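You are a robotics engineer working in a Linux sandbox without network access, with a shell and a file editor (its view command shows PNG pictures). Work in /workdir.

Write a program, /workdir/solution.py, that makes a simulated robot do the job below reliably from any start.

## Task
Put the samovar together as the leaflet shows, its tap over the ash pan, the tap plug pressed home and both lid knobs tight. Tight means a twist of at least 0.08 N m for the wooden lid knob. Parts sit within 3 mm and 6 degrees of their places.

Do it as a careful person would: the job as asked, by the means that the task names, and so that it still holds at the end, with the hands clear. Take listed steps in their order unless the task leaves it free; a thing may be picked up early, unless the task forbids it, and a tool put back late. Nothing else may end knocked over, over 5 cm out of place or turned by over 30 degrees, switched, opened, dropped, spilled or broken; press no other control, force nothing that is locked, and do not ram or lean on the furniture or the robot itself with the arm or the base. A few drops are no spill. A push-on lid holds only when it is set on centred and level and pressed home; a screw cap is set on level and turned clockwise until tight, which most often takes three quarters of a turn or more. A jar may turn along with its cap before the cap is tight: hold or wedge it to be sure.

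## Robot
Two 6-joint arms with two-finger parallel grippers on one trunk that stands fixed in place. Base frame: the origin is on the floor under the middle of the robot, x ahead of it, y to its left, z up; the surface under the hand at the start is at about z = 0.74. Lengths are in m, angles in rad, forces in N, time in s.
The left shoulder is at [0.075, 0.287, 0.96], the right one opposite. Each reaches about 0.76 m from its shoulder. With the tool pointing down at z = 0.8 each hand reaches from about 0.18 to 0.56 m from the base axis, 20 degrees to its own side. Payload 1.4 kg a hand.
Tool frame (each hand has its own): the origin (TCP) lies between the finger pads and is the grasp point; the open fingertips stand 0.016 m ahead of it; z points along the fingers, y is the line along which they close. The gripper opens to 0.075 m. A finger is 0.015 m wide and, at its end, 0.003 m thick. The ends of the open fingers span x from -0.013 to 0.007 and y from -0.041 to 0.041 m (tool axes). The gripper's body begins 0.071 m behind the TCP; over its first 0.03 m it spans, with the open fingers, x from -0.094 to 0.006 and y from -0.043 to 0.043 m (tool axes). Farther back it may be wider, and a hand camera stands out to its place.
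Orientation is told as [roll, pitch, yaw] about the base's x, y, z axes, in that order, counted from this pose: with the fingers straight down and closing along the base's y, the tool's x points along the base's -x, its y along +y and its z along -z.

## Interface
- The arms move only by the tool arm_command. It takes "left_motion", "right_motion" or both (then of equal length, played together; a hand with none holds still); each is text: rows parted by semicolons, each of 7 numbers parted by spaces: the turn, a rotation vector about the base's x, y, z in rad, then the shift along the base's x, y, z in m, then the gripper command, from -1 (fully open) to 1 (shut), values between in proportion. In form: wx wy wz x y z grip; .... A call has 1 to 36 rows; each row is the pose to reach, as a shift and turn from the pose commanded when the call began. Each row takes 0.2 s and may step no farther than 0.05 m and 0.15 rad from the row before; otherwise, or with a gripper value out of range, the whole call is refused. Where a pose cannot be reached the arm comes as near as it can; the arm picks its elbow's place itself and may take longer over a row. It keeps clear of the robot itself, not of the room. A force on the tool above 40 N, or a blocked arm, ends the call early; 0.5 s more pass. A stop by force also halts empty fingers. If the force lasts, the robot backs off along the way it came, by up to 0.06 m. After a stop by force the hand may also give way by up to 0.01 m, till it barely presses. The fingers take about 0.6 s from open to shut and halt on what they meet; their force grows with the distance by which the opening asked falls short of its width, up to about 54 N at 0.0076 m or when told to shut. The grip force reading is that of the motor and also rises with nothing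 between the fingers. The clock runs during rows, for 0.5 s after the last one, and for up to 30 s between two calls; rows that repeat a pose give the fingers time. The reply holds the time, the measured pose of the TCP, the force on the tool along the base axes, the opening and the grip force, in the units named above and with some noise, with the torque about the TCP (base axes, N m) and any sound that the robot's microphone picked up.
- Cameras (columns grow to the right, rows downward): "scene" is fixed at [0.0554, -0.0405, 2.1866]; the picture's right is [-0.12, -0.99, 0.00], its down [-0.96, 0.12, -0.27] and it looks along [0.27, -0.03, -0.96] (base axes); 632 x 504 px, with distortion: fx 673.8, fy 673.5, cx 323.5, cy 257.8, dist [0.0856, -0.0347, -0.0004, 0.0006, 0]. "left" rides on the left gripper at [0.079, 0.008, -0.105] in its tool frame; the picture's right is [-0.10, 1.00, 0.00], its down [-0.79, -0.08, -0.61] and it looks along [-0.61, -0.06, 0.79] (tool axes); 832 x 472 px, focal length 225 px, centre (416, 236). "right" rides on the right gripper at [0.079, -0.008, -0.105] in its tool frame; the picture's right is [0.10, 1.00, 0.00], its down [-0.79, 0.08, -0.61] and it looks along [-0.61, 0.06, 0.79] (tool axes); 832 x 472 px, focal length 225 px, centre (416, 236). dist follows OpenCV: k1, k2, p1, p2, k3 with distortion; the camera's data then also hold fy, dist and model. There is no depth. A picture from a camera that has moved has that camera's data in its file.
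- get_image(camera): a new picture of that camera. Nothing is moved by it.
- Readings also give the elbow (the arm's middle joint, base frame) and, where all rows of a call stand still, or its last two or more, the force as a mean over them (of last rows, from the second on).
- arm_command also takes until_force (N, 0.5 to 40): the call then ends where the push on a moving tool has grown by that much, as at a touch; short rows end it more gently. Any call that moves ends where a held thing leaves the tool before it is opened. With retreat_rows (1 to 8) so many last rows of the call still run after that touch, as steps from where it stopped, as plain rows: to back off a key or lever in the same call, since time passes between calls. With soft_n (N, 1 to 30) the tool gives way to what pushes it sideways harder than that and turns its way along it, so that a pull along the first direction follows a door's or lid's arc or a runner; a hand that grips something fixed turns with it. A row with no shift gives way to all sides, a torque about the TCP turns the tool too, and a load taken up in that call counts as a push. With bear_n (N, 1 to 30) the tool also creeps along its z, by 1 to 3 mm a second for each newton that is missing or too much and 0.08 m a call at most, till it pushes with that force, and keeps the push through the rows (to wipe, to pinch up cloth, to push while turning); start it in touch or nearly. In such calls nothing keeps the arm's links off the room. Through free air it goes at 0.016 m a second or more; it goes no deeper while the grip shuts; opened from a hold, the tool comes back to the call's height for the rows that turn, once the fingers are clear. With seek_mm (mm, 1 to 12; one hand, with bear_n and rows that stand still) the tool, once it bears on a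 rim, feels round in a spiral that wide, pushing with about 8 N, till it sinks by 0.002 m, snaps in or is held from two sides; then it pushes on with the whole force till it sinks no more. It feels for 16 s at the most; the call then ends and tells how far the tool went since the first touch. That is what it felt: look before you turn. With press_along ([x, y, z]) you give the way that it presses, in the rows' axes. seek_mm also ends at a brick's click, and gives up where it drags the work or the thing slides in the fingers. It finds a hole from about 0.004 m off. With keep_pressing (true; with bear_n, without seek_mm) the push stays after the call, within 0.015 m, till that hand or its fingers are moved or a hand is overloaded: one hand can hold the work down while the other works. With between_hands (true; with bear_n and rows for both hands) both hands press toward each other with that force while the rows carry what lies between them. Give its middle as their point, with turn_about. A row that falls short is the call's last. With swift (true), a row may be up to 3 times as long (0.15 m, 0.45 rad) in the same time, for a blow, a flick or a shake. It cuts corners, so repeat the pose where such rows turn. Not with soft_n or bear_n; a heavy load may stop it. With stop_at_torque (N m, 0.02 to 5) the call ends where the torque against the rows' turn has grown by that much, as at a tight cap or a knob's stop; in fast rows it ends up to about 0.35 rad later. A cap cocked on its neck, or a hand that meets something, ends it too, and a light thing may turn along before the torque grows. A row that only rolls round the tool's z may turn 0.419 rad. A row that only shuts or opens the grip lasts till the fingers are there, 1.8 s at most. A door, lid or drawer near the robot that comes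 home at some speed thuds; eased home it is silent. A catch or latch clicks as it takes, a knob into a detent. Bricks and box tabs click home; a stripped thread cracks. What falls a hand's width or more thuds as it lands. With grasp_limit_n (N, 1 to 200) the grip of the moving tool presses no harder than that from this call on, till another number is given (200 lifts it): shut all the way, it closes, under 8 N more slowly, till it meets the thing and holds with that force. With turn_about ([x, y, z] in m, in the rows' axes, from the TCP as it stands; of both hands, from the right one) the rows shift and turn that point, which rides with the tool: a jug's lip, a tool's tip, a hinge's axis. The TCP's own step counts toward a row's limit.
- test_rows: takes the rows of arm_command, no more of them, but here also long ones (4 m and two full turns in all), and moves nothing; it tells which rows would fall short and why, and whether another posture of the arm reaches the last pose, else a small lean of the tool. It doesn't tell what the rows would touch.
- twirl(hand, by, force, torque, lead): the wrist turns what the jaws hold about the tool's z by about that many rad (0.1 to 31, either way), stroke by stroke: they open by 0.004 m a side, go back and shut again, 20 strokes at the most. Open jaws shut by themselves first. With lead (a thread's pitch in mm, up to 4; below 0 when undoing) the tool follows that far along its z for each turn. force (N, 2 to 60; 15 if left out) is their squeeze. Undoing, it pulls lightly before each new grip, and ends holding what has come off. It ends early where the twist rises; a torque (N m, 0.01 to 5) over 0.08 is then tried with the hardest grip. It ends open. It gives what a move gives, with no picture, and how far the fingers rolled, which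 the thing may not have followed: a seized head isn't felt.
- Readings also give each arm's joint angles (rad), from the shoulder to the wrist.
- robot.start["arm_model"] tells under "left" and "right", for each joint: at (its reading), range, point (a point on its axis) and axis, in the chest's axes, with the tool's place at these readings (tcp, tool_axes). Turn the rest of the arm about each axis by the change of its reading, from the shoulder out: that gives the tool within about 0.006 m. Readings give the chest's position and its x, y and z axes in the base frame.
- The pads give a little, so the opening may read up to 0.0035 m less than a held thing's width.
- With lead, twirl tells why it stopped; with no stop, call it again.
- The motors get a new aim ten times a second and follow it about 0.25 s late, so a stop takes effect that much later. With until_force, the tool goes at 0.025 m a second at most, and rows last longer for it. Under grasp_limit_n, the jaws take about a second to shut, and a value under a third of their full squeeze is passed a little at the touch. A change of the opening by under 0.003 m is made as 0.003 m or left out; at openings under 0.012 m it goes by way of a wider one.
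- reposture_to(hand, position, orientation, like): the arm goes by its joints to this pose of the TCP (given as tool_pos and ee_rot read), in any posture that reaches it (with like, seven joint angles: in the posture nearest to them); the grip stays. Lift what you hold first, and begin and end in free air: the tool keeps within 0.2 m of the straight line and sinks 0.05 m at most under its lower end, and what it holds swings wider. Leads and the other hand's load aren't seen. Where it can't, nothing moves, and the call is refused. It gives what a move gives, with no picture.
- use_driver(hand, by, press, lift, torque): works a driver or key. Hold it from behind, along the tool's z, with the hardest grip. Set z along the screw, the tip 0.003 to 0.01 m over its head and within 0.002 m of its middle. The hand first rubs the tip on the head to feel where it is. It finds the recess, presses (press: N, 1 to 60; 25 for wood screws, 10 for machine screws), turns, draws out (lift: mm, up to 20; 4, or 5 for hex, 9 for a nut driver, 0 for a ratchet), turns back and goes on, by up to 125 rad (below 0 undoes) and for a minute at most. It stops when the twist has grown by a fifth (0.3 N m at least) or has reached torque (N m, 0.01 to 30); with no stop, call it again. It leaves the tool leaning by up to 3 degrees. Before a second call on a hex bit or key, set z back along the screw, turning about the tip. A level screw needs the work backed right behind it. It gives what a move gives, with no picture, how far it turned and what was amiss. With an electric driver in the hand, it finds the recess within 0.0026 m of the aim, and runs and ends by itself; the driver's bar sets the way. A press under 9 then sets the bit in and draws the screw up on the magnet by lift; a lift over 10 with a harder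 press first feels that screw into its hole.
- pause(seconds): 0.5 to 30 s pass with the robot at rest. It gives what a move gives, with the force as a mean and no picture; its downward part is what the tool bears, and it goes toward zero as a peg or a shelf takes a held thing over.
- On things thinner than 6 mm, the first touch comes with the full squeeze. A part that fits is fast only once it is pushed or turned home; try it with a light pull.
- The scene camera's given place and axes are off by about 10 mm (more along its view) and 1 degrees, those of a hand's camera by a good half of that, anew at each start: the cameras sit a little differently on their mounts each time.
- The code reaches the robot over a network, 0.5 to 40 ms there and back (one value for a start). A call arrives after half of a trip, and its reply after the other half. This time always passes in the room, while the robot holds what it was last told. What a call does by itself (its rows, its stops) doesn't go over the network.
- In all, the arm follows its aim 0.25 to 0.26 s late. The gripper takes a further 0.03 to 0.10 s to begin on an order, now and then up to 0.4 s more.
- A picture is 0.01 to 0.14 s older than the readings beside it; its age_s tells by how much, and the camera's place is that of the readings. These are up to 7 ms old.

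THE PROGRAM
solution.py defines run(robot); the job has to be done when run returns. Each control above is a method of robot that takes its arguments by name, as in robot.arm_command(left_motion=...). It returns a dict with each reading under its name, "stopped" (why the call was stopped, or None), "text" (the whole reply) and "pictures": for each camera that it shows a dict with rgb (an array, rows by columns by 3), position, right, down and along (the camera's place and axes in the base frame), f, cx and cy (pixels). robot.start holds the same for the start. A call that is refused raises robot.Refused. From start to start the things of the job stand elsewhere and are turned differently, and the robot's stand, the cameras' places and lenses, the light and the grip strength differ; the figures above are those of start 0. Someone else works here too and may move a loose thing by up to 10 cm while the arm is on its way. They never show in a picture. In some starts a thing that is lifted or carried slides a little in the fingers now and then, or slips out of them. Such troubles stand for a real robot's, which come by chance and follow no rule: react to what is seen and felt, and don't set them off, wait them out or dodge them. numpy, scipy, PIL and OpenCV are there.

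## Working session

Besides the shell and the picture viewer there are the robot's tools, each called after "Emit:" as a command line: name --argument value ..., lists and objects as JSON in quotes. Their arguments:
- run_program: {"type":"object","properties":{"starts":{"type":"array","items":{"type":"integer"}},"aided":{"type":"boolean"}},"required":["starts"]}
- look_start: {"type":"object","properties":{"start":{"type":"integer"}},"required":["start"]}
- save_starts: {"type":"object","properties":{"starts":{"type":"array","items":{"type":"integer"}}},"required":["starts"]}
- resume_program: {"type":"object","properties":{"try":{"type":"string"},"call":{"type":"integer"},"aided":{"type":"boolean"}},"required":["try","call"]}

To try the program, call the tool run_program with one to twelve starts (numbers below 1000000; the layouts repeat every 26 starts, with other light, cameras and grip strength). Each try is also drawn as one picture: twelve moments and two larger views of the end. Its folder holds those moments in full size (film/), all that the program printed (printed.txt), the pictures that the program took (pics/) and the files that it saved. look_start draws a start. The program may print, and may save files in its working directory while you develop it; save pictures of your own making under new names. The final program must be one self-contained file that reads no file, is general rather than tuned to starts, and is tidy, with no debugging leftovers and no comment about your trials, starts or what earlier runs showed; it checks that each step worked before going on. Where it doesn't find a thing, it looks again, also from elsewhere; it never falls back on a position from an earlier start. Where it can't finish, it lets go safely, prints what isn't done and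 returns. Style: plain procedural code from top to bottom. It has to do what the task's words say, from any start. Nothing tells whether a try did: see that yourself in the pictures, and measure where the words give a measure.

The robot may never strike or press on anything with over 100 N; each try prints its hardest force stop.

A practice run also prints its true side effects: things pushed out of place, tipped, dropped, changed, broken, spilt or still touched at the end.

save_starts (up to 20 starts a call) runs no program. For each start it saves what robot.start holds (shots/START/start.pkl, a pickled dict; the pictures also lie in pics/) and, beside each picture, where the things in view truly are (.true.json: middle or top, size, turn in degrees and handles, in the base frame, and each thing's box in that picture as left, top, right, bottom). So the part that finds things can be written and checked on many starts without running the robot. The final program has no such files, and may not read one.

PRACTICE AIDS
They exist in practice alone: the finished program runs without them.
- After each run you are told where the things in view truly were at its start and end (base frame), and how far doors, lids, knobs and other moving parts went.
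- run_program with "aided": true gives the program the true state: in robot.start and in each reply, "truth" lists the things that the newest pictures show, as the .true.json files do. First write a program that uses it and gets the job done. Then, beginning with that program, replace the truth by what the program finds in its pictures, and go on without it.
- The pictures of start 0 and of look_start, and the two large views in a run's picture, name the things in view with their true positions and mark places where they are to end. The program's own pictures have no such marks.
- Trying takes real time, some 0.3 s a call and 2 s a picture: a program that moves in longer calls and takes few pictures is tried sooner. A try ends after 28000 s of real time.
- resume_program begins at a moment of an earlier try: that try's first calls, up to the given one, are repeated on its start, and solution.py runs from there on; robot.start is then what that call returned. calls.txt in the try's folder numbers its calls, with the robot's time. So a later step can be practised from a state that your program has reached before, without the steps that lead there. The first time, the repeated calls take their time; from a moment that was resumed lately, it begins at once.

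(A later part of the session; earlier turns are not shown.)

```bash
cd /workdir/dev; cat src/i_handle.py
```

```text
# ---------------------------------------------------------------- picking up and putting down

def line_to(hand, T, pace=0.04):
    """Rows that take the tool straight to a pose nearby."""
    now = where(hand)
    shares = np.linspace(0, 1, 6)[1:, None]
    poses = pose(rot(shares * rvec(T @ inv(now))) @ now[:3, :3], now[:3, 3] + shares * (T - now)[:3, 3])
    return glide([S.arm[hand].q, *np.clip(joints_for(hand, poses), LOWEST + 0.02, HIGHEST - 0.02)], pace)


def centre_in_jaws(hand, name, way):
    """Tells the filter that the shut jaws have centred and squared a part."""
    T = inv(where(hand)) @ where(name)
    across, heading = T[1, :3], np.cross(way.T[:3, 1], [0, 0, 1])
    H = np.array([[*across, *np.cross(way.point, across)],
                  [0, 0, 0, *np.cross([0, 0, 1], across)],
                  [0, 0, 0, *np.cross(heading, across)]])
    miss = -np.array([apply(T, way.point[None])[0, 1], across[2], across @ heading])
    constrain(name, hand, H, miss, [0.0004, 0.012, 0.012 if way.flat else 1])


def loosen(name, slip, pitch):
    """A held part may have slid along the pads and turned between them."""
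    lever = adjoint(inv(S.offset[name]) @ PADS)
    S.P[SLOT[name], SLOT[name]] += lever @ np.diag([slip, slip / 5, slip, pitch / 5, pitch, pitch / 5]) ** 2 @ lever.T


def follow_slide(views, name):
    """Goes with a part that has plainly slid down between the fingers, or turned there as a heavy one may.

    Lesser slides are left to a watching camera.
    """
    drive = S.drive[S.parent[name]]
    swings = STEPS[name].mass > 0.07 or S.attempt > 2

    def rate(offset):
        S.offset[name] = offset
        fits = [fit_part(view, name, *expect(view, name)[:2]) for view in views]
        return sum(f.score * (1 - 0.005 * f.surprise ** 2) for f in fits if f)

    for _ in range(3):
        before, held_fast = (S.x.copy(), S.P.copy(), dict(S.offset)), rate(S.offset[name])
        loosen(name, 0.0008 if held_fast > 0.3 * len(views) else 0.004, 0.025 if swings else 0.003)
        doubt(name, [0, 0, 0.003, 0, 0, 0])
        if swings:
            pitches = np.radians(np.arange(-20, 21, 4))
            candidates = PADS @ spin(pitches, (0, 1, 0)) @ inv(PADS) @ S.offset[name]
            rates = [rate(candidate) for candidate in candidates]
            S.offset[name] = candidates[np.argmax(rates - 0.3 * np.abs(pitches))]
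        for view in views:
            track(view, [name])
        T = inv(before[2][name]) @ S.offset[name]; note("slide", name, held_fast, rate(S.offset[name]), drive.margin, T[:3, 3] * 1000, np.degrees(rvec(T)))  # DEV
        risen = ((where(name) @ drive.way.T - where(S.parent[name])) @ PADS)[2, 3]
        if risen > 0.0018 or rate(S.offset[name]) < max(held_fast + drive.margin, 0.33 * len(views)):
            S.x, S.P, S.offset = before
            break
        drive.margin = 0.04
    for view in views[:-1]:
        loosen(name, 0.0002, 0.012 if swings and drive.margin < 0.1 else 0.004)
        track(view, [name])


def check_hold(hand, *cameras):
    """Takes pictures and makes sure of the part in a hand."""
    name, way = held_by(hand), S.drive[hand].way
    if S.arm[hand].opening < 0.6 * way.width:
        raise Trouble(f"the {name} slipped out")
    seen = look(*cameras, hand)
    follow_slide([S.view[camera] for camera in (*cameras, hand)], name)
    note("hold", name, S.arm[hand].opening * 1000, (way.T @ S.offset[name])[:3, 3] * 1000, np.degrees(rvec(way.T @ S.offset[name])), "tilt", np.degrees(tilt_of(where(name))), "z", (where(name)[2, 3] - TABLE) * 1000, "mass", S.drive[hand].mass)  # DEV
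    return seen


def finger_room(name):
    """How much wider than a part the fingers open; the boiler leaves little room by the plug and the knobs."""
    return 0.008 if name in ("plug", *KNOBS) and is_on(name) else 0.022


def shut(hand, name):
    set_grip(hand, 0)
    note("grip", name, S.arm[hand].opening * 1000, S.drive[hand].way.width * 1000, DEV.last[hand + "_grasp_force"])  # DEV
    if not -0.0045 < S.arm[hand].opening - S.drive[hand].way.width < 0.003 or S.arm[hand].opening < 0.0005:
        raise Trouble(f"the fingers missed the {name}")


def take_hold(hand, name, way):
    """Brings the fingers round a part and shuts them."""
    drive, over = S.drive[hand], way.top - way.low
    planned = squared(where(name))
    drive.opening, drive.way, drive.margin = min(way.width + finger_room(name), OPEN), way, 0.125
    travel(hand, joints_for(hand, shift(z=max(over + 0.02, RISE)) @ planned @ way.T))
    if S.parent[name] == "table":
        doubt(name, [0.002, 0.002, 0, 0, 0, 0.04])
    else:
        unsettle(S.parent[name], 0.001, 0.06 if name in KNOBS else 0.01)
    if not look(hand).get(name) or norm((where(name) - planned)[:3, 3]) > 0.015:
        S.missed[name] = 2
        raise Trouble(f"the {name} is not where it was")
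    for height, slack in (over + 0.006, min(0.003, (drive.opening - way.width) / 5)), (0, 0.0015):
        follow(hand, line_to(hand, shift(z=height) @ squared(where(name)) @ way.T), free=height > 0)
        look(hand)
        if S.missed[name] and S.parent[name] in ("table", "block"):
            S.missed[name] = 2
            raise Trouble(f"the {name} has been moved")
        for _ in range(3):
            if not steer(hand, where(hand) @ PADS, shift(z=height) @ squared(where(name)) @ way.T @ PADS,
                         [slack, slack, 0.003 if height else 0.0015, 0.02, 0.02, 0.05], free=height > 0):
                break
    shut(hand, name)


def haul(hand, name):
    """The shift along the table after which the firebox is near enough for an arm to lift it."""
    outward = where(name)[:2, 3] - [0.06, 0.3 * SIDE[hand]]
    return unit(outward) * (0.565 - norm(outward)) * (name == "firebox" and norm(outward) > 0.585)


def pick(hand, name, way):
    drive = S.drive[hand]
    park(OTHER[hand])
    take_hold(hand, name, way)
    doubt(name, [0.001, 0.001, 0.0003, 0.012, 0.012, 0.03])
    centre_in_jaws(hand, name, way)
    look(hand)
    if S.missed[name] or norm((where(name) @ way.T @ PADS - where(hand) @ PADS)[:2, 3]) > 0.005:
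        raise Trouble(f"the {name} moved as the fingers shut")
    hand_over(name, hand)
    drive.mass, drive.lag_doubt[12], drive.lag_doubt[:, 12] = STEPS[name].mass, 0, 0
    drive.lag_doubt[12, 12] = (0.12 * STEPS[name].mass) ** 2
    if haul(hand, name).any():
        follow(hand, line_to(hand, shift(*haul(hand, name)) @ where(hand), 0.02), carry=0.5, free=False)
    follow(hand, line_to(hand, shift(z=RISE) @ where(hand), 0.025), carry=1)
    check_hold(hand)


def bear(hand, force):
    """Stops carrying, and presses down with this force where the hand is."""
    return follow(hand, [S.arm[hand].q] * 3, carry=0, push=(0, 0, -force), free=False)


def open_and_leave(hand, room):
    way = S.drive[hand].way
    bear(hand, 0)
    set_grip(hand, max(way.width, S.arm[hand].opening) + room)
    follow(hand, line_to(hand, shift(z=way.top - way.low + 0.018) @ where(hand)))


def set_on_table(name):
    T = where(name)
    declare(name, "table", shift(*T[:2, 3], TABLE) @ spin(yaw_of(T)), standing(0.003, 0.05))


def put_down(hand, name, spot):
    travel(hand, joints_for(hand, shift(z=RISE) @ spot @ inv(S.offset[name])))
    check_hold(hand)
    follow(hand, line_to(hand, shift(z=0.008) @ spot @ inv(S.offset[name])))
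    steer(hand, where(name), shift(z=0.008) @ spot, [0.005, 0.005, 0.004, 0.03, 0.03, 0.06])
    path = line_to(hand, shift(z=spot[2, 3] - 0.003 - where(name)[2, 3]) @ where(hand), 0.012)
    follow(hand, path, carry=np.linspace(1, 0.7, len(path)), free=False)
    note("down", name, (where(name)[2, 3] - TABLE) * 1000, np.degrees(tilt_of(where(name))))  # DEV
    if where(name)[2, 3] > spot[2, 3] + 0.01:
        follow(hand, line_to(hand, shift(z=RISE) @ where(hand), 0.025), carry=1, free=False)
        raise Trouble(f"the {name} does not get down to the table")
    bear(hand, 1)
    set_on_table(name)
    open_and_leave(hand, 0.02)
    if tilt_of(spot) > 0.3 or not look(hand).get(name):
        rise(hand)
        find_again(name)


def lay_down(hand, name):
    """Puts what a hand holds on a free spot of the table."""
    park(OTHER[hand])
    spots, costs, q = lay_costs(hand, name, inv(S.offset[name]))
    best = np.argsort(costs + 0.5 * np.abs(norm(q - S.arm[hand].q, axis=1) - 0.3 * S.attempt))[:80]
    if not np.isfinite(costs).any():
        raise Trouble(f"there is no room to put the {name} down")
    put_down(hand, name, spots[best[np.argmax(clearance(hand, q[best], OPEN, ["table"]) > 0.0025)]])


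# ---------------------------------------------------------------- fitting the parts together

def nearest_seat(name):
    """A part's seat, turned as near to the part as its symmetry allows."""
    seat = seat_of(name)
    turn = yaw_of(inv(seat) @ where(name))
    return seat @ spin(turn - wrap(turn, SHAPES[name].period or 1e-6))


def off_seat(name):
    return inv(nearest_seat(name)) @ where(name)


def line_to_seat(hand, name, offset, pace=0.02):
    return line_to(hand, nearest_seat(name) @ offset @ inv(S.offset[name]), pace)


def set_in_seat(name):
    step, play = STEPS[name], 0.0001 if name in KNOBS else 0.001
    turn = wrap(yaw_of(inv(where(step.parent)) @ where(name)), SHAPES[name].period or 1e-6)
    declare(name, step.parent, step.seat @ spin(turn), [play, play, .002, .015, .015, .03])


def settle(name):
    """Tells the filter that a part sits level at the height of its seat."""
    T = off_seat(name)
    constrain(name, S.parent[name], np.eye(6)[2:5], -np.r_[T[2, 3], rvec(T)[:2]], [0.0001, 0.002, 0.002])


def unsettle(name, shifted=0.0005, turned=0.01):
    """A part and those under it may have moved a little in their seats."""
    if name != "table":
        doubt(name, [shifted, shifted, 0.0001, 0.001, 0.001, turned])
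        unsettle(S.parent[name], shifted / 2, turned / 2)


def enter(hand, name, watchers, aside):
    """Lines a part up just before its seat and takes it in by one joint alone, which keeps its way true."""
    step, joint, from_above = STEPS[name], int(name != "pan"), S.view[hand]
    for _ in range(6):
        if name in KNOBS:
            find_stud(name, [from_above, *(S.view[watcher] for watcher in watchers)])
        entry = shift(*seat_of(name)[:3, :3] @ aside) @ nearest_seat(name) @ way_out(name, step.depth)
        out = entry[:3, :3] @ way_out(name, 1)[:3, 3]
        q = joints_for(hand, entry @ inv(S.offset[name]))
        swing = jacobian(hand, q, (entry @ step.mouth)[:3, 3])[:3, joint]
        inward = -np.eye(6)[joint] / (out @ swing)
        wanted = tool_at(S.arm[hand], q - 0.005 * inward) @ S.offset[name]
        slack = [0.0009] * 3 + [0.025, 0.025, 0.03]
        if not steer(hand, where(name) @ step.mouth, wanted @ step.mouth, slack, 0.0025 * inward):
            break
        check_hold(hand, *watchers)
    versus(name, step.parent)  # DEV
    distance = out @ ((where(name) - entry) @ step.mouth)[:3, 3] + (0.005 if joint else 0.007)
    follow(hand, glide([S.arm[hand].q, S.arm[hand].q + distance * inward], 0.012), free=False)
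    note("entered", off_seat(name)[:3, 3] * 1000)  # DEV


def check_firebox(seen):
    if seen.get("firebox") is False and "boiler" not in S.done:
        S.missed["firebox"] = 2
        raise Trouble("the firebox has been moved")


def lifts_lid(hand, watchers, hung):
    """Tells whether the lid still has the pose hung against the hand, rather than sitting on the boiler."""
    lead, offset = 0, S.offset["lid"]
    for view in map(picture, (*watchers, hand)):
        for sign, S.offset["lid"] in (1, inv(where("boiler")) @ where(hand) @ hung), (-1, offset):
            fitted = fit_part(view, "lid", *expect(view, "lid")[:2])
            lead += sign * fitted.score * (1 - 0.005 * fitted.surprise ** 2) if fitted else 0
            note("pull", view.arm.hand, sign, fitted and (round(fitted.score, 2), round(fitted.surprise, 1)), (S.offset["lid"] - offset)[:3, 3] * 1000)  # DEV
    return lead > 0


def lower_in(hand, name, watchers):
    step = STEPS[name]
    for aside in 0, 0, 0.0018, -0.0018:
        enter(hand, name, watchers, [0, aside, 0])
        x, y = (inv(nearest_seat(name)) @ where("lid"))[:2, 3] / 2 if name == "crown" else (0, 0)  # it rests on the lid
        follow(hand, line_to_seat(hand, name, shift(x, y, -0.002), 0.015), free=False)
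        bear(hand, 3)
        unsettle(step.parent)
        look(*watchers, hand)
        versus(name, step.parent)  # DEV
        if off_seat(name)[2, 3] < max(0.5 * step.depth, 0.0042) and norm(off_seat(name)[:2, 3]) < 0.008:
            return
        down, hung = where(hand), inv(where(hand)) @ where(step.parent)
        clear = shift(z=step.depth + (0.02 if name in KNOBS else 0.008))
        follow(hand, line_to_seat(hand, name, clear), carry=1, free=False)
        if name in KNOBS and lifts_lid(hand, watchers, hung):  # so the thread has caught
            follow(hand, line_to(hand, shift(z=-0.003) @ down, 0.012), free=False)
            bear(hand, 3)
            unsettle("lid", 0.001, 0.03)
            return
        S.drive[hand].margin = 0.06
        check_firebox(check_hold(hand, *watchers))
    raise Trouble(f"the {name} does not go in")


def slide_in(hand, name, watchers):
    def push_to(y, z, force):
        follow(hand, line_to_seat(hand, name, shift(0, y, z)), free=False, push=force * seat_of(name)[:3, 1])
        unsettle("firebox", 0.002, 0.025)
        check_firebox(look(*watchers, hand))
        versus(name, "firebox")  # DEV
        return off_seat(name)[1, 3] > y - 0.01

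    for x, z in np.array([(0, 2.5), (0, 4.2), (0, 0.8), (1.8, 2.5), (-1.8, 2.5)]) / 1000:
        enter(hand, name, watchers, [x, 0, z])
        stages = (-0.082, 0.002, 0.7), (-0.06, 0.002, 0.7), (-0.004, 0.001, 0), (0.003, 0, 1.5)
        if all(push_to(*stage) for stage in stages) and off_seat(name)[1, 3] > -0.004:
            return
        follow(hand, line_to_seat(hand, name, shift(y=-0.108, z=0.002)), free=False)
        S.drive[hand].margin = 0.06
        check_firebox(check_hold(hand, *watchers))
    raise Trouble("the pan does not go in")


def press_plug(hand):
    """Presses the plug home while the other hand holds the boiler down by its far rim."""
    if S.drive[hand].way.width > 0.01 or abs(S.drive[hand].way.slant) > 0.6:
        raise Trouble("the plug has to be held by its faces, from above, to be pressed")
    helper = OTHER[hand]
    q = joints_for(helper, where("boiler") @ np.array([way.T for way in RIM_GRASPS]))
    costs = (awkwardness(q) + [0.5 * way.slant + 15 * abs((way.T @ PADS)[0, 3]) for way in RIM_GRASPS]
             + 100 * np.maximum(0.05 - arm_gap(helper, *arm_balls(helper, q, 0.025), S.arm[hand].q), 0))
    note("rim", costs.min(), costs.argmin(), arm_gap(helper, *arm_balls(helper, q, 0.025), S.arm[hand].q)[costs.argmin()] * 1000)  # DEV
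    take_hold(helper, "boiler", RIM_GRASPS[costs.argmin()])
    for who, force in (helper, 8), (hand, 15), (helper, 19), (hand, 26), (hand, 35), (hand, 15), (helper, 8), (hand, 3):
        if force < 30 or not S.snapped:
            bear(who, force)
            note("press", who, force, off_seat("plug")[:3, 3] * 1000, DEV.last[who + "_force"], S.snapped)  # DEV
    open_and_leave(helper, 0.02)
    if not S.snapped:
        raise Trouble("the plug did not snap home")


def stroke_range(hand, name, start):
    """The clockwise turns between which the hand can swing round a knob."""
    turns = start + np.arange(-42, 43) * 0.1
    low, high = (over_knob(hand, where(name)[:3, 3], turns, lift) for lift in (0, 0.021))
    free = ((leeway(low) > 0.09) & (leeway(high) > 0.04) & (high[:, 2] > -1.15)
            & (np.abs(low[42, 5] + turns - start) < np.pi) & (shelf_gap(*arm_balls(hand, low, 0.035)) > 0.03))
    free = np.r_[np.cumprod(free[41::-1])[::-1], 1, np.cumprod(free[43:])] > 0
    ends = turns[free & (clearance(hand, low, 0.035, [name, "lid"]) > 0.004)]
    return ends.min(initial=start), ends.max(initial=start)


def screw(hand, name):
    """Turns a knob down its stud, stroke by stroke, till the wrist feels far more twist than while it ran freely.

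    The knob drags the lid round a little, which the arm holds back.
    """
    park(OTHER[hand])
    lid, stud = shift(*where("lid")[:3, 3]) @ spin(yaw_of(nearest_seat("lid"))), STEPS[name].seat[:3, 3]
    turn, drag = -yaw_of(where(hand) @ DOWN), -yaw_of(off_seat("lid"))
    first, last = stroke_range(hand, name, turn)
    note("range", np.degrees([first, turn, last]))  # DEV
    while S.turned[name] < 2 * FREE_TURN and last - first > 0.25:
        if turn > last - 0.1:
            set_grip(hand, 0.031)
            turns, lifts = np.r_[turn, np.linspace(turn, first, 16)], np.r_[0.01, [0.021] * 16]
            path = over_knob(hand, where(name)[:3, 3], turns, lifts)
            follow(hand, [*glide([S.arm[hand].q, *path[:2]], 0.04), *glide(path[1:], 0.125)])
            unsettle("lid", 0.001, 0.05)
            doubt(name, [0, 0, 0.0012, 0, 0, 0])
            look(hand)
            turn, drag = first, -yaw_of(inv(lid) @ where("lid"))
            set_grip(hand, 0.035)
            follow(hand, glide([S.arm[hand].q, *over_knob(hand, where(name)[:3, 3], turn, np.array([0.015, 0]))], 0.03))
            note("regrip", (where(hand) @ PADS - where(name))[:3, 3] * 1000); versus("lid", "boiler")  # DEV
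            shut(hand, name)
        near_end = S.turned[name] > FREE_TURN - 0.1
        swing = min(last - turn, 0.16 if near_end else FREE_TURN - S.turned[name])
        shares = np.linspace(0, 1, int(swing / 0.2) + 2)[1:]
        path = over_knob(hand, apply(lid @ spin(drag * (shares - 1)), stud[None])[:, 0], turn + swing * shares)
        S.turned[name] += swing
        reply = follow(hand, glide([S.arm[hand].q, *path], 0.11), push=(0, 0, -3.5 if near_end else -1.5), free=False)
        S.twists[name].append(reply[hand + "_wrist_torque"][2])
        turn, before = turn + swing, drag
        drag = -np.arctan((inv(lid) @ where(hand) @ PADS)[1, 3] / stud[0])
        S.offset["lid"] = S.offset["lid"] @ spin(before - drag)
        note("stroke", np.degrees(S.turned[name]), np.degrees(drag), (path[-1, 5] - S.arm[hand].q[5]) * 1000, DEV.last[hand + "_wrist_torque"][2]); tell(name, "lid", "boiler", camera=hand)  # DEV
        if np.mean(S.twists[name][-2:]) - np.median(S.twists[name][:12]) > (0.12 if drag > 0.17 else 0.18):
            unsettle("lid", 0.0015, 0.07)
            return
    raise Trouble(f"the {name} does not get tight")


def post_watcher(hand, name):
    """Brings the free hand's camera to where it sees a part go in. Gives the hands that watch."""
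    step = STEPS[name]
    mouth = shift(0, -0.06, 0.02) if name == "pan" else shift(z=step.depth) @ step.mouth
    size = {"pan": 0.035, "boiler": 0.045}.get(name, np.clip(S.drive[hand].way.width / 2, 0.016, 0.03))
    busy = joints_for(hand, shift(z=[0, 0.04]) @ nearest_seat(name) @ inv(S.offset[name]))
    goal = vantage(OTHER[hand], (seat_of(name) @ mouth)[:3, 3], size, 0.19, 0.35,
                   [camera_frame(S.arm[hand])[0][:3, 3]], busy=busy)
    take_post(OTHER[hand], goal)
    return [] if goal is None else [OTHER[hand]]


def make_fast(hand, name):
    """Presses or screws a part that is in its seat, where that is called for, and lets go of it."""
    if name == "pan" and off_seat(name)[1, 3] < -0.002:
        home = seat_of(name) @ shift(y=0.003) @ S.drive[hand].way.T
        follow(hand, line_to(hand, home), free=False, push=1.5 * seat_of(name)[:3, 1])
        doubt(name, [0, 0.005, 0, 0, 0, 0])
    if name == "plug":
        press_plug(hand)
    if name in KNOBS:
        screw(hand, name)
    S.fast.add(name)
    open_and_leave(hand, min(finger_room(name), 0.016))


def assemble(hand, name, seat):
    step, lift = STEPS[name], name == "pan"
    travel(hand, joints_for(hand, seat @ way_out(name, step.depth + 0.02) @ shift(z=0.01 * lift) @ inv(S.offset[name])))
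    check_hold(hand)
    watchers = post_watcher(hand, name)
    check_hold(hand, *watchers)
    if name not in KNOBS:  # from lower down a knob hides its stud
        follow(hand, line_to_seat(hand, name, way_out(name, step.depth + 0.007) @ shift(z=0.002 * lift), 0.025))
        check_firebox(check_hold(hand, *watchers))
    (slide_in if name == "pan" else lower_in)(hand, name, watchers)
    set_in_seat(name)
    make_fast(hand, name)


def look_over(name, sideways=False):
    """Looks at the samovar, at the height of a part, from its front and its back, or else from its sides.

    Tells which parts are seen in place.
    """
    target = np.r_[where("firebox")[:2, 3], apply(where(name), SHAPES[name].middle)[0, 2]]
    for hand in sorted(SIDE, key=lambda hand: norm(where(hand)[:3, 3] - target)):
        goal = vantage(hand, target, 0.075, 0.24, 0.55, [target + S.site[:3, int(sideways)]])
        take_post(hand, goal)
    unsettle(name, 0.001)
    seen = look(*SIDE)
    for other in ["firebox"] if name == "firebox" else filter(is_on, TURNABLE):
        turn = best_turn(other, [(view, expect(view, other)[0]) for view in S.view.values()],
                         np.radians(np.arange(-45, 46)))
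        S.offset[other] = S.offset[other] @ spin(turn)
        doubt(other, standing(0, 0.015))
    for view in S.view.values():
        seen.update({other: True for other, there in track(view, ["firebox", *filter(is_on, STEPS)]).items() if there})
    note("unseen", [other for other in STEPS if is_on(other) and not seen.get(other)])  # DEV
    for other in filter(is_on, STEPS): versus(other, STEPS[other].parent)  # DEV
    return seen


def way_in_seat(name):
    """The hand and the grasp for a part that is on the samovar."""
    costs = [both_costs(name, T, True) for T in (squared(where(name)), nearest_seat(name))]
    total = np.array([costs[0][hand] + costs[1][hand] for hand in SIDE])
    if total.min() == np.inf:
        raise Trouble(f"no hand can get at the {name}")
    return list(SIDE)[total.min(1).argmin()], STEPS[name].ways[total.min(0).argmin()]


def refit(name):
    """Takes a part that is on the samovar, but not as it should be, and fits it anew."""
    hand, way = way_in_seat(name)
    if name in ("pan", "plug", *KNOBS):
        park(OTHER[hand])
        take_hold(hand, name, way)
        make_fast(hand, name)
    else:
        pick(hand, name, way)
        assemble(hand, name, nearest_seat(name))


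def true_up(name):
    """Turns a part back in its seat where it has been dragged round."""
    for attempt in range(4):
        if abs(yaw_of(off_seat(name))) < min(0.04 + 0.01 * (attempt + S.attempt), 0.085):
            return
        note("askew", name, np.degrees(yaw_of(off_seat(name))))  # DEV
        hand, way = way_in_seat(name)
        park(OTHER[hand])
        take_hold(hand, name, way)
        hand_over(name, hand)
        try:
            for _ in range(3):
                turn = -yaw_of(off_seat(name))
                if abs(turn) > 0.015:
                    follow(hand, line_to_seat(hand, name, spin(0.012 * np.sign(turn)), 0.03), carry=0, free=False)
        finally:
            set_in_seat(name)
            settle(name)
        open_and_leave(hand, 0.014)
        look_over(name)
    raise Trouble(f"the {name} stays askew")


def sits(name):
    T = off_seat(name)
    if name == "firebox":
        return norm(T[:3, 3]) < 0.012 + 0.005 * S.attempt and abs(yaw_of(T)) < 0.12
    return norm(T[:2, 3]) < 0.004 and T[2, 3] < 0.003 and tilt_of(T) < 0.07


def see_in_place(name):
    if not any(look_over(name, sideways).get(name) for sideways in (False, True)):
        set_on_table(name)
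        S.missed[name] = 2
        raise Trouble(f"the {name} is not seen in its place")


def verify(name):
    """Makes sure that a part is in its place, and that none under it has been turned."""
    note("placed", name)  # DEV
    if name in ("firebox", "lid", *KNOBS, "teapot", "cap") or not (look(*SIDE).get(name) and sits(name)):
        see_in_place(name)
    versus(name, STEPS[name].parent)  # DEV
    if not sits(name):
        S.fast.discard(name)
        raise Trouble(f"the {name} does not sit right")
    settle(name)
    if name == "firebox":
        S.site = squared(where(name))
    for other in filter(is_on, reversed(TURNABLE)):
        if other == name or not is_on("crown") or abs(yaw_of(off_seat(other))) > 0.1:
            true_up(other)


def make_room(name):
    """Gives up a try at a part that no hand can move, after clearing away the loose part that hems it in most."""
    S.missed[name], points = 2, apply(where(name), SHAPES[name].points)
    gaps = {other: gap_to(other, points).min() - SHAPES[other].height / 2
            for other in loose_parts() if other != "plug" and S.missed[other] < 2}
    if S.attempt % 2 and min(gaps.values(), default=1) < 0.06:
        move_once(min(gaps, key=gaps.get), aside=True)
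    raise Trouble(f"no hand could get at the {name} and bring it to its place")


def move_once(name, aside=False):
    """Takes a part to its place, or to a spot from which it gets there. True in the first case."""
    S.focus = name
    if tilt_of(where(name)) > TIPPED:
        hand, way, seat = plan_righting(name)
        S.failed.append((hand, way))
        pick(hand, name, way)
        S.failed = []
        if seat is None:
            lay_down(hand, name)
        else:
            assemble(hand, name, seat)
        return seat is not None
    for _ in range(12):
        hand, way, place, final = plan(name, aside)
        S.failed.append((hand, way))
        if not meets_body(hand, [where(name) @ way.T, place @ way.T]):
            break
    for other in loose_parts() if haul(hand, name).any() else ():
        hauled = shift(*haul(hand, name))
        if min(gap_to(name, apply(inv(hauled) @ where(other), SHAPES[other].points)).min(),
               room_around(*arm_balls(hand, joints_for(hand, hauled @ where(name) @ way.T), OPEN), [other])) < 0.01:
            move_once(other, aside=True)
            return False
    pick(hand, name, way)
    if final and name != "firebox":
        assemble(hand, name, place)
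    else:
        put_down(hand, name, place)
    S.failed = []
    return final
```

```bash
cd /workdir/dev; cat src/h_plan.py src/z_run.py
```

```text
# ---------------------------------------------------------------- choosing grasps and places

def grasps(width, low, top, slants, headings=range(0, 360, 15), y=0, around=0):
    """Ways to hold a part (mm, degrees): across this width, with the fingertips past the height top down to low."""
    ways = []
    for heading, slant in np.radians(list(product(headings, slants))):
        point = np.array([0, y, low + 6 * (np.cos(slant) + np.copysign(np.sin(slant), np.cos(slant)))]) / 1000
        T = spin(np.radians(around)) @ shift(*point) @ spin(heading) @ spin(-slant, (0, 1, 0)) @ DOWN @ inv(PADS)
        ways.append(SimpleNamespace(T=T, point=point, width=width / 1000, low=low / 1000, top=top / 1000,
                                    slant=slant, heading=heading, flat=len(headings) == 2))
    return ways


def part(parent, seat, depth, mass, ways, mouth=(0, 0, 0)):
    """A step: what a part goes on, where (mm), how deep, its mass, its grasps and its point that enters first."""
    return SimpleNamespace(parent=parent, seat=shift(*np.array(seat) / 1000), depth=depth / 1000, mass=mass,
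                           ways=ways, mouth=shift(*np.array(mouth) / 1000))


SLANTS = (-38, -20, 0, 12, 24, 34, 43, 48)
STEPS = {
    "firebox": part("table", (0, 0, 0), 0, 1.1, grasps(68.4, 45.5, 56, (0, 12, 24, 34, 43, 50, 56))),
    "pan": part("firebox", (0, -22.8, 14.3), 98, 0.08,
                grasps(17, 6, 24, (25, 34, 43), (90, 270), -55) + grasps(61.4, 4, 24, (0, 15, 30, 42), (90, 270), 2),
                (0, 60, 10)),
    "grate": part("firebox", (0, 0, 44), 12, 0.06, grasps(11.6, 8, 21, SLANTS)),
    "boiler": part("firebox", (0, 0, 44), 12, 0.68,
                   grasps(44, 146, 172, (0, 12, 24, 34, 44, 54, 62, 70)) + grasps(44, 156, 172, (0, 15, 30))),
    "plug": part("boiler", (0, -93.8, 48), 19.4, 0.02, grasps(5.5, 34, 50, (0, 10, 20, 30, 40, 48), (0, 180))),
    "lid": part("boiler", (0, 0, 129), 35, 0.15, grasps(55, 11.5, 22, (0, 12, 24, 34, 42, 48)), (0, 0, 8)),
    "knob 1": part("lid", (-56, 0, 10), 6.2, 0.01, grasps(23.8, 9, 22, SLANTS)),
    "knob 2": part("lid", (56, 0, 10), 6.2, 0.01, grasps(23.8, 9, 22, SLANTS)),
    "crown": part("boiler", (0, 0, 151), 21, 0.05, grasps(60, 22, 38, SLANTS)),
    "teapot": part("crown", (0, 0, 28), 10, 0.15, grasps(53.6, 67, 77, (10, 20, 28, 35, 42, 50))),
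    "strainer": part("teapot", (0, 0, 47), 30, 0.02, grasps(55.2, 27, 33, (-38, -20, 10, 20, 28, 35, 42, 48))),
    "cap": part("teapot", (0, 0, 73), 7, 0.03, grasps(13.3, 17, 29, (-38, -20, 10, 20, 28, 35, 42, 48)))}
RIM_GRASPS = [way for around in (0, -12, 12, -24, 24)
              for way in grasps(3.5, 118, 135, (0, 12, 24, 34), (0, 180), 66.2, around)]
KNOBS = ("knob 1", "knob 2")
# Where a fallen part can be held: the width, how far along it the fingertips go, and the least and most slant.
ENDS = {"grate": [(56, 9, 95, 265)], "plug": [(26, 30, -85, 85), (5.5, 32, -85, 85)], "cap": [(53.2, 14.5, 95, 265)],
        "crown": [(60, 23, -85, 85), (50.8, 17, 105, 265)], "strainer": [(55.2, 25.5, -85, 85), (43, 17, 105, 265)],
        "teapot": [(53.6, 67, -50, 90), (48, 7.5, 130, 270)],
        **dict.fromkeys(KNOBS, [(23.8, 9, -85, 85), (23.8, 20, 95, 265)])}
TURNABLE = ("boiler", "lid", "teapot")
FREE_TURN = 23.2  # so far a knob turns well before it meets the lid
RISE = 0.035


def seat_of(name):
    if name == "firebox":
        return S.site
    parent = STEPS[name].parent
    return (where(parent) if parent in S.done else seat_of(parent)) @ STEPS[name].seat


def is_on(name):
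    return name in STEPS and S.parent.get(name) == STEPS[name].parent != "table"


def way_out(name, distance):
    """The shift, in a part's own axes, that draws it out of its seat."""
    return shift(y=-distance) if name == "pan" else shift(z=distance)


def awkwardness(q):
    cost = (0.8 * q[..., 4] ** 2 + 0.08 * q[..., 5] ** 2 + 2 * np.exp(-leeway(q) / 0.1)
            + 6 * np.minimum(q[..., 2] + 0.5, 0) ** 2)
    return np.where((leeway(q) > 0.06) & (q[..., 2] > -1.08), cost, np.inf)


def reach_costs(hand, name, T, away=shift(z=RISE)):
    """The cost of each grasp of a part that is at T and goes on by away. A heavy part must not bend the arm too far."""
    ways = STEPS[name].ways
    tools = np.array([T, T @ away])[..., None, :, :] @ np.array([way.T for way in ways])
    slants, lows = np.array([(way.slant, way.low - ways[0].low) for way in ways]).T
    reach = norm(tools[0, ..., :2, 3] - [0.06, 0.3 * SIDE[hand]], axis=-1)
    bend = STEPS[name].mass * (0.33 * reach ** 2 + 0.08 * np.sin(slants) ** 2)
    return (awkwardness(joints_for(hand, tools)).max(0) + np.maximum(0.7 * slants, -3 * slants)
            + 30 * lows + 50 * np.maximum(bend - 0.125, 0))


def over_knob(hand, places, turns, lift=0.0):
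    """Postures with the hand upright over a knob, turned clockwise by so much.

    Lifted far out, the hand leans to spare the wrist.
    """
    outward = places[..., :2] - [0.06, 0.3 * SIDE[hand]]
    lean = np.clip(200 * (norm(outward, axis=-1) - 0.38), 0, 6) * lift
    level = pose(rot(lean[..., None] * (unit(outward) @ [[0, -1, 0], [1, 0, 0]])), places)
    return joints_for(hand, shift(z=0.018 + lift) @ level @ spin(-turns) @ DOWN @ inv(PADS))


def fitting_cost(hand, name, T):
    """The cost of a seat at T: the arm should swing the pan straight in, and the wrist a knob through its middle."""
    if name == "pan":
        outward = (T @ shift(y=-0.04))[:2, 3] - [0.06, 0.3 * SIDE[hand]]
        return 3 / max(abs(unit(outward) @ T[:2, 0]), 0.05) - 3
    if name in KNOBS:
        q = over_knob(hand, T[:3, 3], np.arange(0, 2 * np.pi, 0.1), 0.021)
        return 3 * np.abs(q[leeway(q) > 0.07, 5]).min(initial=9)
    return 0


def grasp_costs(hand, name, T, seated=False):
    """The same, with a dear price on grasps that come close to other things."""
    step = STEPS[name]
    away = way_out(name, step.depth + 0.015) if seated else shift(z=RISE)
    costs = reach_costs(hand, name, T, away)
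    if seated:
        costs[[way.slant < 0 for way in step.ways]] = np.inf
    if seated and name in ("plug", *KNOBS):
        costs += [5 * way.slant if way.slant < (0.4 if name == "plug" else 0.1) else np.inf for way in step.ways]
    if seated and name == "pan":
        costs[[way.heading > np.pi for way in step.ways]] = np.inf
    before = S.parent[name], S.offset[name]
    S.parent[name], S.offset[name] = "table", T
    for width in {way.width for way in step.ways}:
        some = [i for i, way in enumerate(step.ways) if way.width == width and costs[i] < np.inf]
        for U in (T, T @ away) if some else ():
            q = joints_for(hand, U @ np.array([step.ways[i].T for i in some]))
            gap = clearance(hand, q, min(width + (0.002 if seated else 0.022), OPEN),
                            [name, "table", "block", *[step.parent] * seated], parked(OTHER[hand]))
            costs[some] += np.where(gap > 0.0045, np.exp(-gap / 0.006), np.inf)
            costs[some] += 20 * np.maximum(0.04 - shelf_gap(*arm_balls(hand, q, width, (15, -60))), 0)
    S.parent[name], S.offset[name] = before
    return costs + (fitting_cost(hand, name, T) if seated else 0)


def alike(name):
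    """The turns that leave a part looking the same."""
    return np.arange(0, 2 * np.pi - 0.01, SHAPES[name].period or np.pi / 12)


def turned_costs(name, costs):
    """The costs of each grasp when the part is turned by each of these turns."""
    count = len(alike(name))
    return np.array([np.roll(costs, -k * costs.shape[-1] // count, -1) for k in range(count)])


def best_grasp(name, here, there):
    """Cost, hand, grasp and added turn of the best way to take a part from one place to another."""
    total = np.array([here[hand] + turned_costs(name, there[hand]) for hand in SIDE])
    hand, turn, way = np.unravel_index(total.argmin(), total.shape)
    return total.min(), list(SIDE)[hand], STEPS[name].ways[way], spin(alike(name)[turn])


def both_costs(name, T, seated=False):
    return {hand: grasp_costs(hand, name, T, seated) for hand in SIDE}


def site_gap(site, points, with_pan):
    """How far points are from the room that the samovar takes, and the run of its pan."""
    p = apply(inv(site), points)[..., :2]
    lane = norm(np.maximum(np.abs(p - [0, -0.11]) - [0.04, 0.11], 0), axis=-1)
    return np.minimum(norm(p, axis=-1) - 0.095, lane if with_pan else np.inf).min(-1)


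def free_spots(name):
    """Poses on the table where a part can be put down, and a cost for being hemmed in there."""
    x, y = np.mgrid[0.27:0.52:0.04, -0.42:0.5:0.04].reshape(2, -1, 1)
    spots = (shift(x, y, TABLE) @ spin(np.arange(0, SHAPES[name].period or 0.1, np.pi / 6))).reshape(-1, 4, 4)
    points = apply(spots, SHAPES[name].points * [1, 1, 0] + [0, 0, 0.002])
    gap = room_around(points, np.zeros(1), [other for other in S.parent if not rides_on(other, name)])
    gap = np.min([gap, points[..., 0].min(-1) - S.edge, 0.62 - points[..., 0].max(-1)], 0)  # the leaflet stands behind
    if name != "firebox":
        gap = np.minimum(gap, site_gap(S.site, points, "pan" not in S.done) - 0.02)
    return spots[gap > 0.018], np.exp(-gap[gap > 0.018] / 0.02)


def lay_costs(hand, name, hold):
    """Poses on the table, as upright as this hold allows, in which a part can be let go, with costs and postures.

    What cannot stand up yet has to lie handy for a grasp that leans toward its top. The plug can only lie flat.
    """
    leans = np.radians(np.arange(-175, 180, 5))
    poses = grounded(name, spin(leans, unit(hold[:3, 1] * [1, 1, 0])))
    tips = np.vstack([finger_section(1, 0, z) for z in (15.5, 1.1, -70)])
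    gaps = np.minimum(apply(poses @ hold, tips)[..., 2].min(1) + 0.001,
                      (apply(poses @ hold, HAND_BALLS[:, :3])[..., 2] - HAND_BALLS[:, 3]).min(1))
    prices = 4 * np.abs(np.abs(leans) - np.pi / 2 * (name == "plug")) + 3000 * np.maximum(-gaps, 0)
    spots, costs = free_spots(name)
    spots = (spots[:, None] @ spin(alike(name))).reshape(-1, 4, 4) @ poses[prices.argmin()]
    q = joints_for(hand, spots @ hold)
    costs = 3 * np.repeat(costs, len(alike(name))) + 2 * (spots[:, 0, 3] < max(S.edge + 0.07, 0.3))
    if tilt_of(poses[prices.argmin()]) > TIPPED:
        toward_top = shift(spots[:, 0, 3], spots[:, 1, 3], TABLE) @ spin(np.arctan2(spots[:, 1, 2], spots[:, 0, 2]))
        tools = toward_top @ shift(0.04, 0, 0.03) @ spin(0.65, (0, 1, 0)) @ spin([[0], [np.pi]]) @ DOWN
        others = [other for other in S.parent if other != name]
        room = room_around(apply(tools, HAND_BALLS[:, :3]), HAND_BALLS[:, 3], others)
        again = np.min([awkwardness(joints_for(each, tools)) for each in SIDE], 0) + 100 * (0.05 - room)
        costs = costs + np.minimum(again.min(0), 8)
    return spots, costs + prices.min() + awkwardness(q), q


def righting_grasps(name):
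    """Ways to hold a fallen part with the jaws level and the fingertips clear of the table."""
    T, ways = where(name), []
    headings = np.degrees(np.arctan2(T[2, 1], T[2, 0])) + np.arange(0, 360, 180 if tilt_of(T) < 2.9 else 30)
    for width, low, least, most in [ENDS[name][int(abs(T[2, 0]) > 0.7)]] if name == "plug" else ENDS[name]:
        for way in grasps(width, low, low, range(least, most + 1, 10), headings):
            tip = apply(T @ way.T, finger_section(1, 0, 15.5))[:, 2].min()
            way.low, way.top, way.flat = max(tip, TABLE + 0.0005), apply(T, SHAPES[name].points)[:, 2].max(), False
            way.T = inv(T) @ shift(z=way.low - tip) @ T @ way.T
            ways += [way] * int(way.low - tip < 0.006)
    return ways


def repeat_cost(way, failed):
    """The price on a grasp that is like one that has just failed."""
    return 3 * np.exp(-norm(way.T - failed.T) ** 2 / 0.1)


def plan_righting(name):
    """Hand and grasp that bring a fallen part most nearly upright, and the seat if the plug gets there at once."""
    ways, options = righting_grasps(name), []
    for hand in SIDE:
        tools = where(name) @ np.array([way.T for way in ways])
        q = joints_for(hand, shift(z=[[0], [0.015], [0.05]]) @ tools)
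        for way, postures in zip(ways, np.swapaxes(q, 0, 1)):
            cost = awkwardness(postures).max() + sum(repeat_cost(way, failed) for _, failed in S.failed)
            opening, by_foot = min(way.width + 0.022, OPEN), way.slant > 1.6
            if cost < np.inf and clearance(hand, postures, opening, [name, "table", "block"], parked(OTHER[hand]),
                                           by_foot and name).min() > 0.0045:
                options.append((cost + lay_costs(hand, name, way.T)[1].min(initial=np.inf), hand, way, None))
                for seat in seat_of(name) @ spin(alike(name)) if name == "plug" else ():
                    there = joints_for(hand, shift(z=[0, 0.04]) @ seat @ way.T)
                    if clearance(hand, there, opening, [name, "boiler"], parked(OTHER[hand])).min() > 0.007:
                        options.append((cost + awkwardness(there).max() - 8, hand, way, seat))
    cost, hand, way, seat = min(options, key=lambda option: option[0], default=[np.inf] * 4)
    if cost == np.inf:
        make_room(name)
    note("righting", name, cost, hand, way.width * 1000, np.degrees(way.slant), "hand tilt", 180 - np.degrees(tilt_of(where(name) @ way.T)), np.degrees(joints_for(hand, where(name) @ way.T)).round(), seat is not None)  # DEV
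    return hand, way, seat


def plan(name, aside):
    """Hand, grasp and place for a part's next move, and whether that is its seat or a spot on the way."""
    here = both_costs(name, squared(where(name)))
    for hand, failed in S.failed:
        here[hand] += [repeat_cost(way, failed) for way in STEPS[name].ways]
    there = S.seat_costs[name] if aside else both_costs(name, seat_of(name), name != "firebox")
    cost, hand, way, turn = best_grasp(name, here, there)
    least, best = np.inf if aside else cost - 2, (hand, way, seat_of(name) @ turn, True)
    if least > 2 and name != "plug":
        spots, costs = free_spots(name)
        reach = {hand: turned_costs(name, reach_costs(hand, name, spots)).min(0) for hand in SIDE}
        bounds = costs + sum(np.min([(reach[hand] + end[hand]).min(1) for hand in SIDE], 0) for end in (here, there))
        for i in np.argsort(bounds)[:40]:
            if bounds[i] + 0.8 < least:
                between = both_costs(name, spots[i])
                cost, hand, way, turn = best_grasp(name, here, between)
                cost += costs[i] + best_grasp(name, between, there)[0]
                if cost < least:
                    least, best = cost, (hand, way, spots[i] @ turn, False)
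    note("plan", name, least, best[0], np.degrees(best[1].slant), best[3], best[2][:2, 3] * 100, np.degrees(joints_for(best[0], where(name) @ best[1].T)).round(), np.degrees(joints_for(best[0], best[2] @ best[1].T)).round())  # DEV
    if least == np.inf:
        make_room(name)
    return best


def loose_parts():
    return [name for name in STEPS if S.parent.get(name) == "table" and name != "firebox"]


def on_site(site):
    return [name for name in [*loose_parts(), "block"]
            if name in S.parent and site_gap(site, apply(where(name), SHAPES[name].points), True) < 0.012]


def carry_cost(here, there):
    """A rough cost of a step from each hand's costs at both ends, with a price on passing the part over."""
    return min(99, *[here[a].min() + there[b].min() + 1.5 * (a != b) for a, b in product(SIDE, SIDE)])


def rehearse(site, here):
    """Goes through the job in thought. Gives its cost at this site and the parts that would be in the way."""
    cost, blocking = 0, on_site(site)
    before = dict(S.parent), dict(S.offset)
    S.site = site
    for name in STEPS:
        near = name not in ["firebox", *blocking] and norm((where(name) - site)[:2, 3]) < 0.26
        taking = both_costs(name, squared(where(name))) if near else here[name]
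        blocking += [name] * int(near and min(costs.min() for costs in taking.values()) > 1.8)
        S.parent[name], S.offset[name] = "table", seat_of(name)
        S.seat_costs[name] = both_costs(name, where(name), name != "firebox")
        cost += carry_cost(here[name], S.seat_costs[name])
        if name == "plug":
            cost += min(best_grasp(name, taking, S.seat_costs[name])[0], 50)
    S.parent, S.offset = before
    return cost + sum(50 if name in ("block", "plug") else 1 for name in blocking), blocking


def choose_site():
    """Picks the place, within easy reach of both hands, where the samovar is to stand. Gives what is in the way."""
    sites = [shift(max(S.edge + 0.073, 0.28) + x, y, TABLE) @ spin(np.radians(turn))
             for x, y, turn in product((0, .013, .025, .045, .07), np.arange(-.14, .17, .02), (150, 165, 180, 195))]
    sites = [site for site in sites if (site @ shift(y=-0.19))[0, 3] > 0.275
             and apply(site, SHAPES["firebox"].edges[:, :3])[:, 0].min() > S.edge + 0.011]
    here = {name: {hand: reach_costs(hand, name, squared(where(name))) for hand in SIDE} for name in STEPS}
    guesses = []
    for S.site in sites:
        guesses.append(sum(50 if name == "block" else 1 for name in on_site(S.site)))
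        for name in STEPS:
            seat = seat_of(name)
            there = {hand: reach_costs(hand, name, seat) + fitting_cost(hand, name, seat) for hand in SIDE}
            guesses[-1] += carry_cost(here[name], there)
    costs = np.full(len(sites), np.inf)
    for rank, i in enumerate(np.argsort(guesses)[:120]):
        if guesses[i] + min(0.3 * rank, 8) < costs.min():
            costs[i] = rehearse(sites[i], here)[0]
    _, blocking = rehearse(sites[costs.argmin()], here)
    note("site", S.site[:2, 3] * 100, np.degrees(yaw_of(S.site)), costs.min(), blocking)  # DEV
    return blocking


# ---------------------------------------------------------------- the job

def begin(robot):
    S.robot = robot
    S.x, S.P = np.zeros(6 * len(KEYS)), np.zeros((6 * len(KEYS), 6 * len(KEYS)))
    S.parent, S.offset, S.mount, S.gain, S.drive, S.arm, S.view = {}, {}, {}, {}, {}, {}, {}
    S.fast, S.snapped, S.turned, S.twists = set(), False, dict.fromkeys(KNOBS, 0), {knob: [] for knob in KNOBS}
    S.edge, S.dice = 0.16, np.random.default_rng(0)
    S.done, S.seat_costs, S.focus, S.missed = [], {}, None, dict.fromkeys(SHAPES, 0)
    for hand in SIDE:
        for kind, spread in ARM_DOUBT.items():
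            doubt((hand, kind), spread)
        S.drive[hand] = SimpleNamespace(opening=OPEN, carry=0.0, mass=0.0, friction=np.zeros(6),
                                        lag_doubt=0.003 ** 2 * np.eye(13))
        reset_aim(hand, read_pose(robot.start, hand), 0.001)
        S.arm[hand] = read_arm(robot.start, hand)
    for hand in SIDE:
        make_view(hand, robot.start["pictures"][hand]["rgb"])


def free_hand(hand):
    """After trouble: puts down what a hand carries, and lets go of what stands by itself."""
    name, drive = held_by(hand), S.drive[hand]
    if name in KNOBS and "lid" in S.done and norm(off_seat(name)[:3, 3]) < 0.005:
        set_in_seat(name)
    elif name and S.arm[hand].opening < 0.6 * drive.way.width:
        near = name != "firebox" and norm(off_seat(name)[:2, 3]) < 0.01
        (set_in_seat if near else set_on_table)(name)
        S.missed[name] = 2
    elif name:
        if name != "firebox" and norm(off_seat(name)[:3, 3]) < STEPS[name].depth + 0.02:
            follow(hand, line_to_seat(hand, name, way_out(name, STEPS[name].depth + 0.025)), carry=1, free=False)
        lay_down(hand, name)
    if drive.opening == 0:
        open_and_leave(hand, 0.008)


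def restore_firebox():
    """Finds the firebox if it has been pushed off, and brings it back to the site."""
    if S.missed["firebox"] > 1:
        yaw = yaw_of(where("firebox"))
        find_again("firebox")
        turn = yaw - yaw_of(where("firebox"))
        S.offset["firebox"] = S.offset["firebox"] @ spin(turn - wrap(turn, np.pi / 2))
    for _ in range(2):
        if norm(off_seat("firebox")[:3, 3]) > 0.02 or abs(yaw_of(off_seat("firebox"))) > 0.2:
            move_once("firebox")


def persist(name, aside=False):
    """Sees one step through, or gets a part out of the way, with new tries after trouble."""
    S.focus = name  # DEV
    S.failed = []
    checkpoint(name)  # DEV
    for S.attempt in range(12):
        S.focus = name
        try:
            if S.parent[name] in SIDE and name == "plug" and 0.002 < S.arm[S.parent[name]].opening < 0.01:
                declare(name, S.parent[name], inv(S.drive[S.parent[name]].way.T), [.001, .0004, .002, .01, .02, .01])
                assemble(S.parent[name], name, nearest_seat(name))  # it cannot stand on the table
            for hand in SIDE:
                free_hand(hand)
                if S.attempt and where(hand)[0, 3] > 0.22:
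                    rise(hand)
            for other in SHAPES:
                if S.missed[other] > 1 and not is_on(other) and other not in S.done:
                    find_again(other)
            if name in ("pan", "grate", "boiler") and "firebox" in S.done and not is_on(name):
                restore_firebox()
            if is_on(name) and name not in S.fast:
                see_in_place(name)
                refit(name)
            if not is_on(name) and not move_once(name, aside) and not aside:
                continue
            if not aside:
                verify(name)
            return
        except Trouble as trouble:
            print(f"Trying again, since {trouble}.")
            note("TROUBLE", trouble)  # DEV
            DEV.troubles = getattr(DEV, "troubles", 0) + 1; assert DEV.troubles < 7  # DEV
    raise Trouble(f"the {name} could not be put in its place")


def run(robot):
    begin(robot)
    try:
        survey()
        compare()  # DEV
        for name in choose_site():
            persist(name, aside=True)
        for name in STEPS:
            if name in S.done: continue  # DEV
            persist(name)
            S.done.append(name)
        print("The samovar is put together.")
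    except Exception as trouble:  # whatever went wrong, the hands still let go safely
        note("TRACE", traceback.format_exc())  # DEV
        print(f"Stopping, since {trouble}. Not done:", ", ".join(name for name in STEPS if name not in S.done))
    for step, hand in product((free_hand, park), SIDE):
        try:
            step(hand)
        except Trouble as trouble:
            print(f"The {hand} hand is not clear, since {trouble}.")
```

```bash
cd /workdir; ls runs | tail -15; ls runs/041_91 runs/041_91/film; cat runs/041_91/printed.txt; ls runs/041_91/pics | wc -l
```

```text
040_start81
040_start82
040_start83
041_start84
041_start85
041_start86
041_start87
041_start88
041_start89
041_start90
041_start91
041_start92
041_start93
041_start94
041_start95
0ls: cannot access 'runs/041_91': No such file or directory
ls: cannot access 'runs/041_91/film': No such file or directory
cat: runs/041_91/printed.txt: No such file or directory
ls: cannot access 'runs/041_91/pics': No such file or directory
```

```bash
cd /workdir/runs/041_start91; ls . film; cat printed.txt; ls pics | wc -l; head -c 3000 calls.txt; grep -n -i "left the tool\|stop" calls.txt | cut -c1-300 | head
```

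```text
.:
calls.txt
film
film.png
pics
printed.txt
solution.py

film:
00_0s.png
01_36s.png
02_84s.png
03_131s.png
04_206s.png
05_290s.png
06_369s.png
07_519s.png
08_724s.png
09_945s.png
10_1050s.png
11_1222s.png
Trying again, since the pan is not where it was.
Trying again, since the left arm stopped in row 6 (left hand): the held thing left the tool.
Trying again, since the pan was not found.
Trying again, since the boiler was not found.
Trying again, since the boiler was not found.
Trying again, since the boiler was not found.
Trying again, since the boiler was not found.
Trying again, since the boiler was not found.
Trying again, since the boiler was not found.
Trying again, since the boiler was not found.
Trying again, since the boiler was not found.
Trying again, since the boiler was not found.
Trying again, since the boiler was not found.
Trying again, since the boiler was not found.
Trying again, since the boiler was not found.
Stopping, since the pan could not be put in its place. Not done: pan, grate, boiler, plug, lid, knob 1, knob 2, crown, teapot, strainer, cap
480
1 3.3 s arm_command
2 5.2 s arm_command
3 5.2 s get_image
4 8.9 s arm_command
5 8.9 s get_image
6 11.5 s arm_command
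7 11.5 s get_image
8 14.1 s arm_command
9 14.1 s get_image
10 17.3 s arm_command
11 17.3 s get_image
12 20.5 s arm_command
13 20.5 s get_image
14 23.7 s arm_command
15 28.4 s arm_command
16 28.4 s get_image
17 31.0 s arm_command
18 31.1 s get_image
19 33.7 s arm_command
20 33.7 s get_image
21 36.3 s arm_command
22 36.3 s get_image
23 39.5 s arm_command
24 39.5 s get_image
25 42.8 s arm_command
26 42.8 s get_image
27 73.2 s arm_command
28 73.2 s get_image
29 76.2 s arm_command
30 78.9 s arm_command
31 78.9 s get_image
32 84.0 s arm_command
33 89.2 s arm_command
34 89.2 s get_image
35 99.6 s arm_command
36 104.4 s arm_command
37 104.4 s get_image
38 105.9 s arm_command
39 105.9 s get_image
40 107.3 s arm_command
41 107.3 s get_image
42 109.3 s arm_command
43 110.4 s arm_command
44 110.5 s get_image
45 112.8 s arm_command
46 113.9 s arm_command
47 115.0 s arm_command
48 116.5 s arm_command
49 119.2 s arm_command
50 124.7 s arm_command
51 124.7 s get_image
52 130.8 s arm_command
53 136.6 s arm_command
54 136.6 s get_image
55 145.1 s arm_command
56 151.3 s arm_command
57 151.3 s get_image
58 157.4 s arm_command
59 157.4 s get_image
60 160.5 s arm_command
61 160.5 s get_image
62 163.0 s arm_command
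63 163.0 s get_image
64 165.2 s arm_command
65 165.2 s get_image
66 168.7 s arm_command
67 168.7 s get_image
68 171.2 s arm_command
69 171.2 s get_image
70 175.4 s arm_command
71 180.0 s arm_command
72 180.0 s get_image
73 182.5 s arm_command
74 182.5 s get_image
75 185.0 s arm_command
76 185.0 s get_image
77 187.5 s arm_command
78 187.5 s get_image
79 190.9 s arm_command
80 190.9 s get_image
81 194.8 s arm_command
82 194.8 s get_image
83 205.9 s arm_command
84 211.5 s arm_command
85 211.5 s get_image
86 213.0 s arm_command
87 213.0 s get_image
88 215.0 s arm_command
89 216.3 s arm_command
90 216.3 s get_image
91 218.3 s arm_command
92 220.1 s arm_command
93 221.2 s arm_command
94 221.2 s get_image
95 223.0 s arm_command
96 223.0 s get_image
97 231.1 s arm_command
98 231.1 s get_image
99 232.9 s arm_command
100 234.6 s arm_command
101 235.8 s arm_command
102 236.9 s arm_command
103 238.0 s arm_command
104 240.1 s arm_command
105 240.1 s get_image
106 245.1 s arm_command
107 252.8 s arm_command
108 254.9 s arm_command
109 254.9 s get_image
110 256.3 s arm_command
111 256.3 s get_image
112 257.7 s arm_command
113 257.7 s get_image
114 259.7 s arm_command
115 261.4 s arm_command
116 261.4 s get_image
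117 263.4 s arm_command
118 263.4 s get_image
119 271.4 s arm_command
120 272.6 s arm_command
121 272.6 s get_image
122 274.1 s arm_command
123 275.7 s arm_command
124 276.8 s arm_command
125 277.9 s arm_command
126 279.0 s arm_command
127 280.5 s arm_command
128 280.5 s get_image
129 283.8 s arm_command
130 289.8 s arm_command
131 289.8 s get_image
132 291.4 s arm_command
133 291.4 s get_image
134 292.8 s arm_command
135 292.8 s get_image
136 294.0 
```

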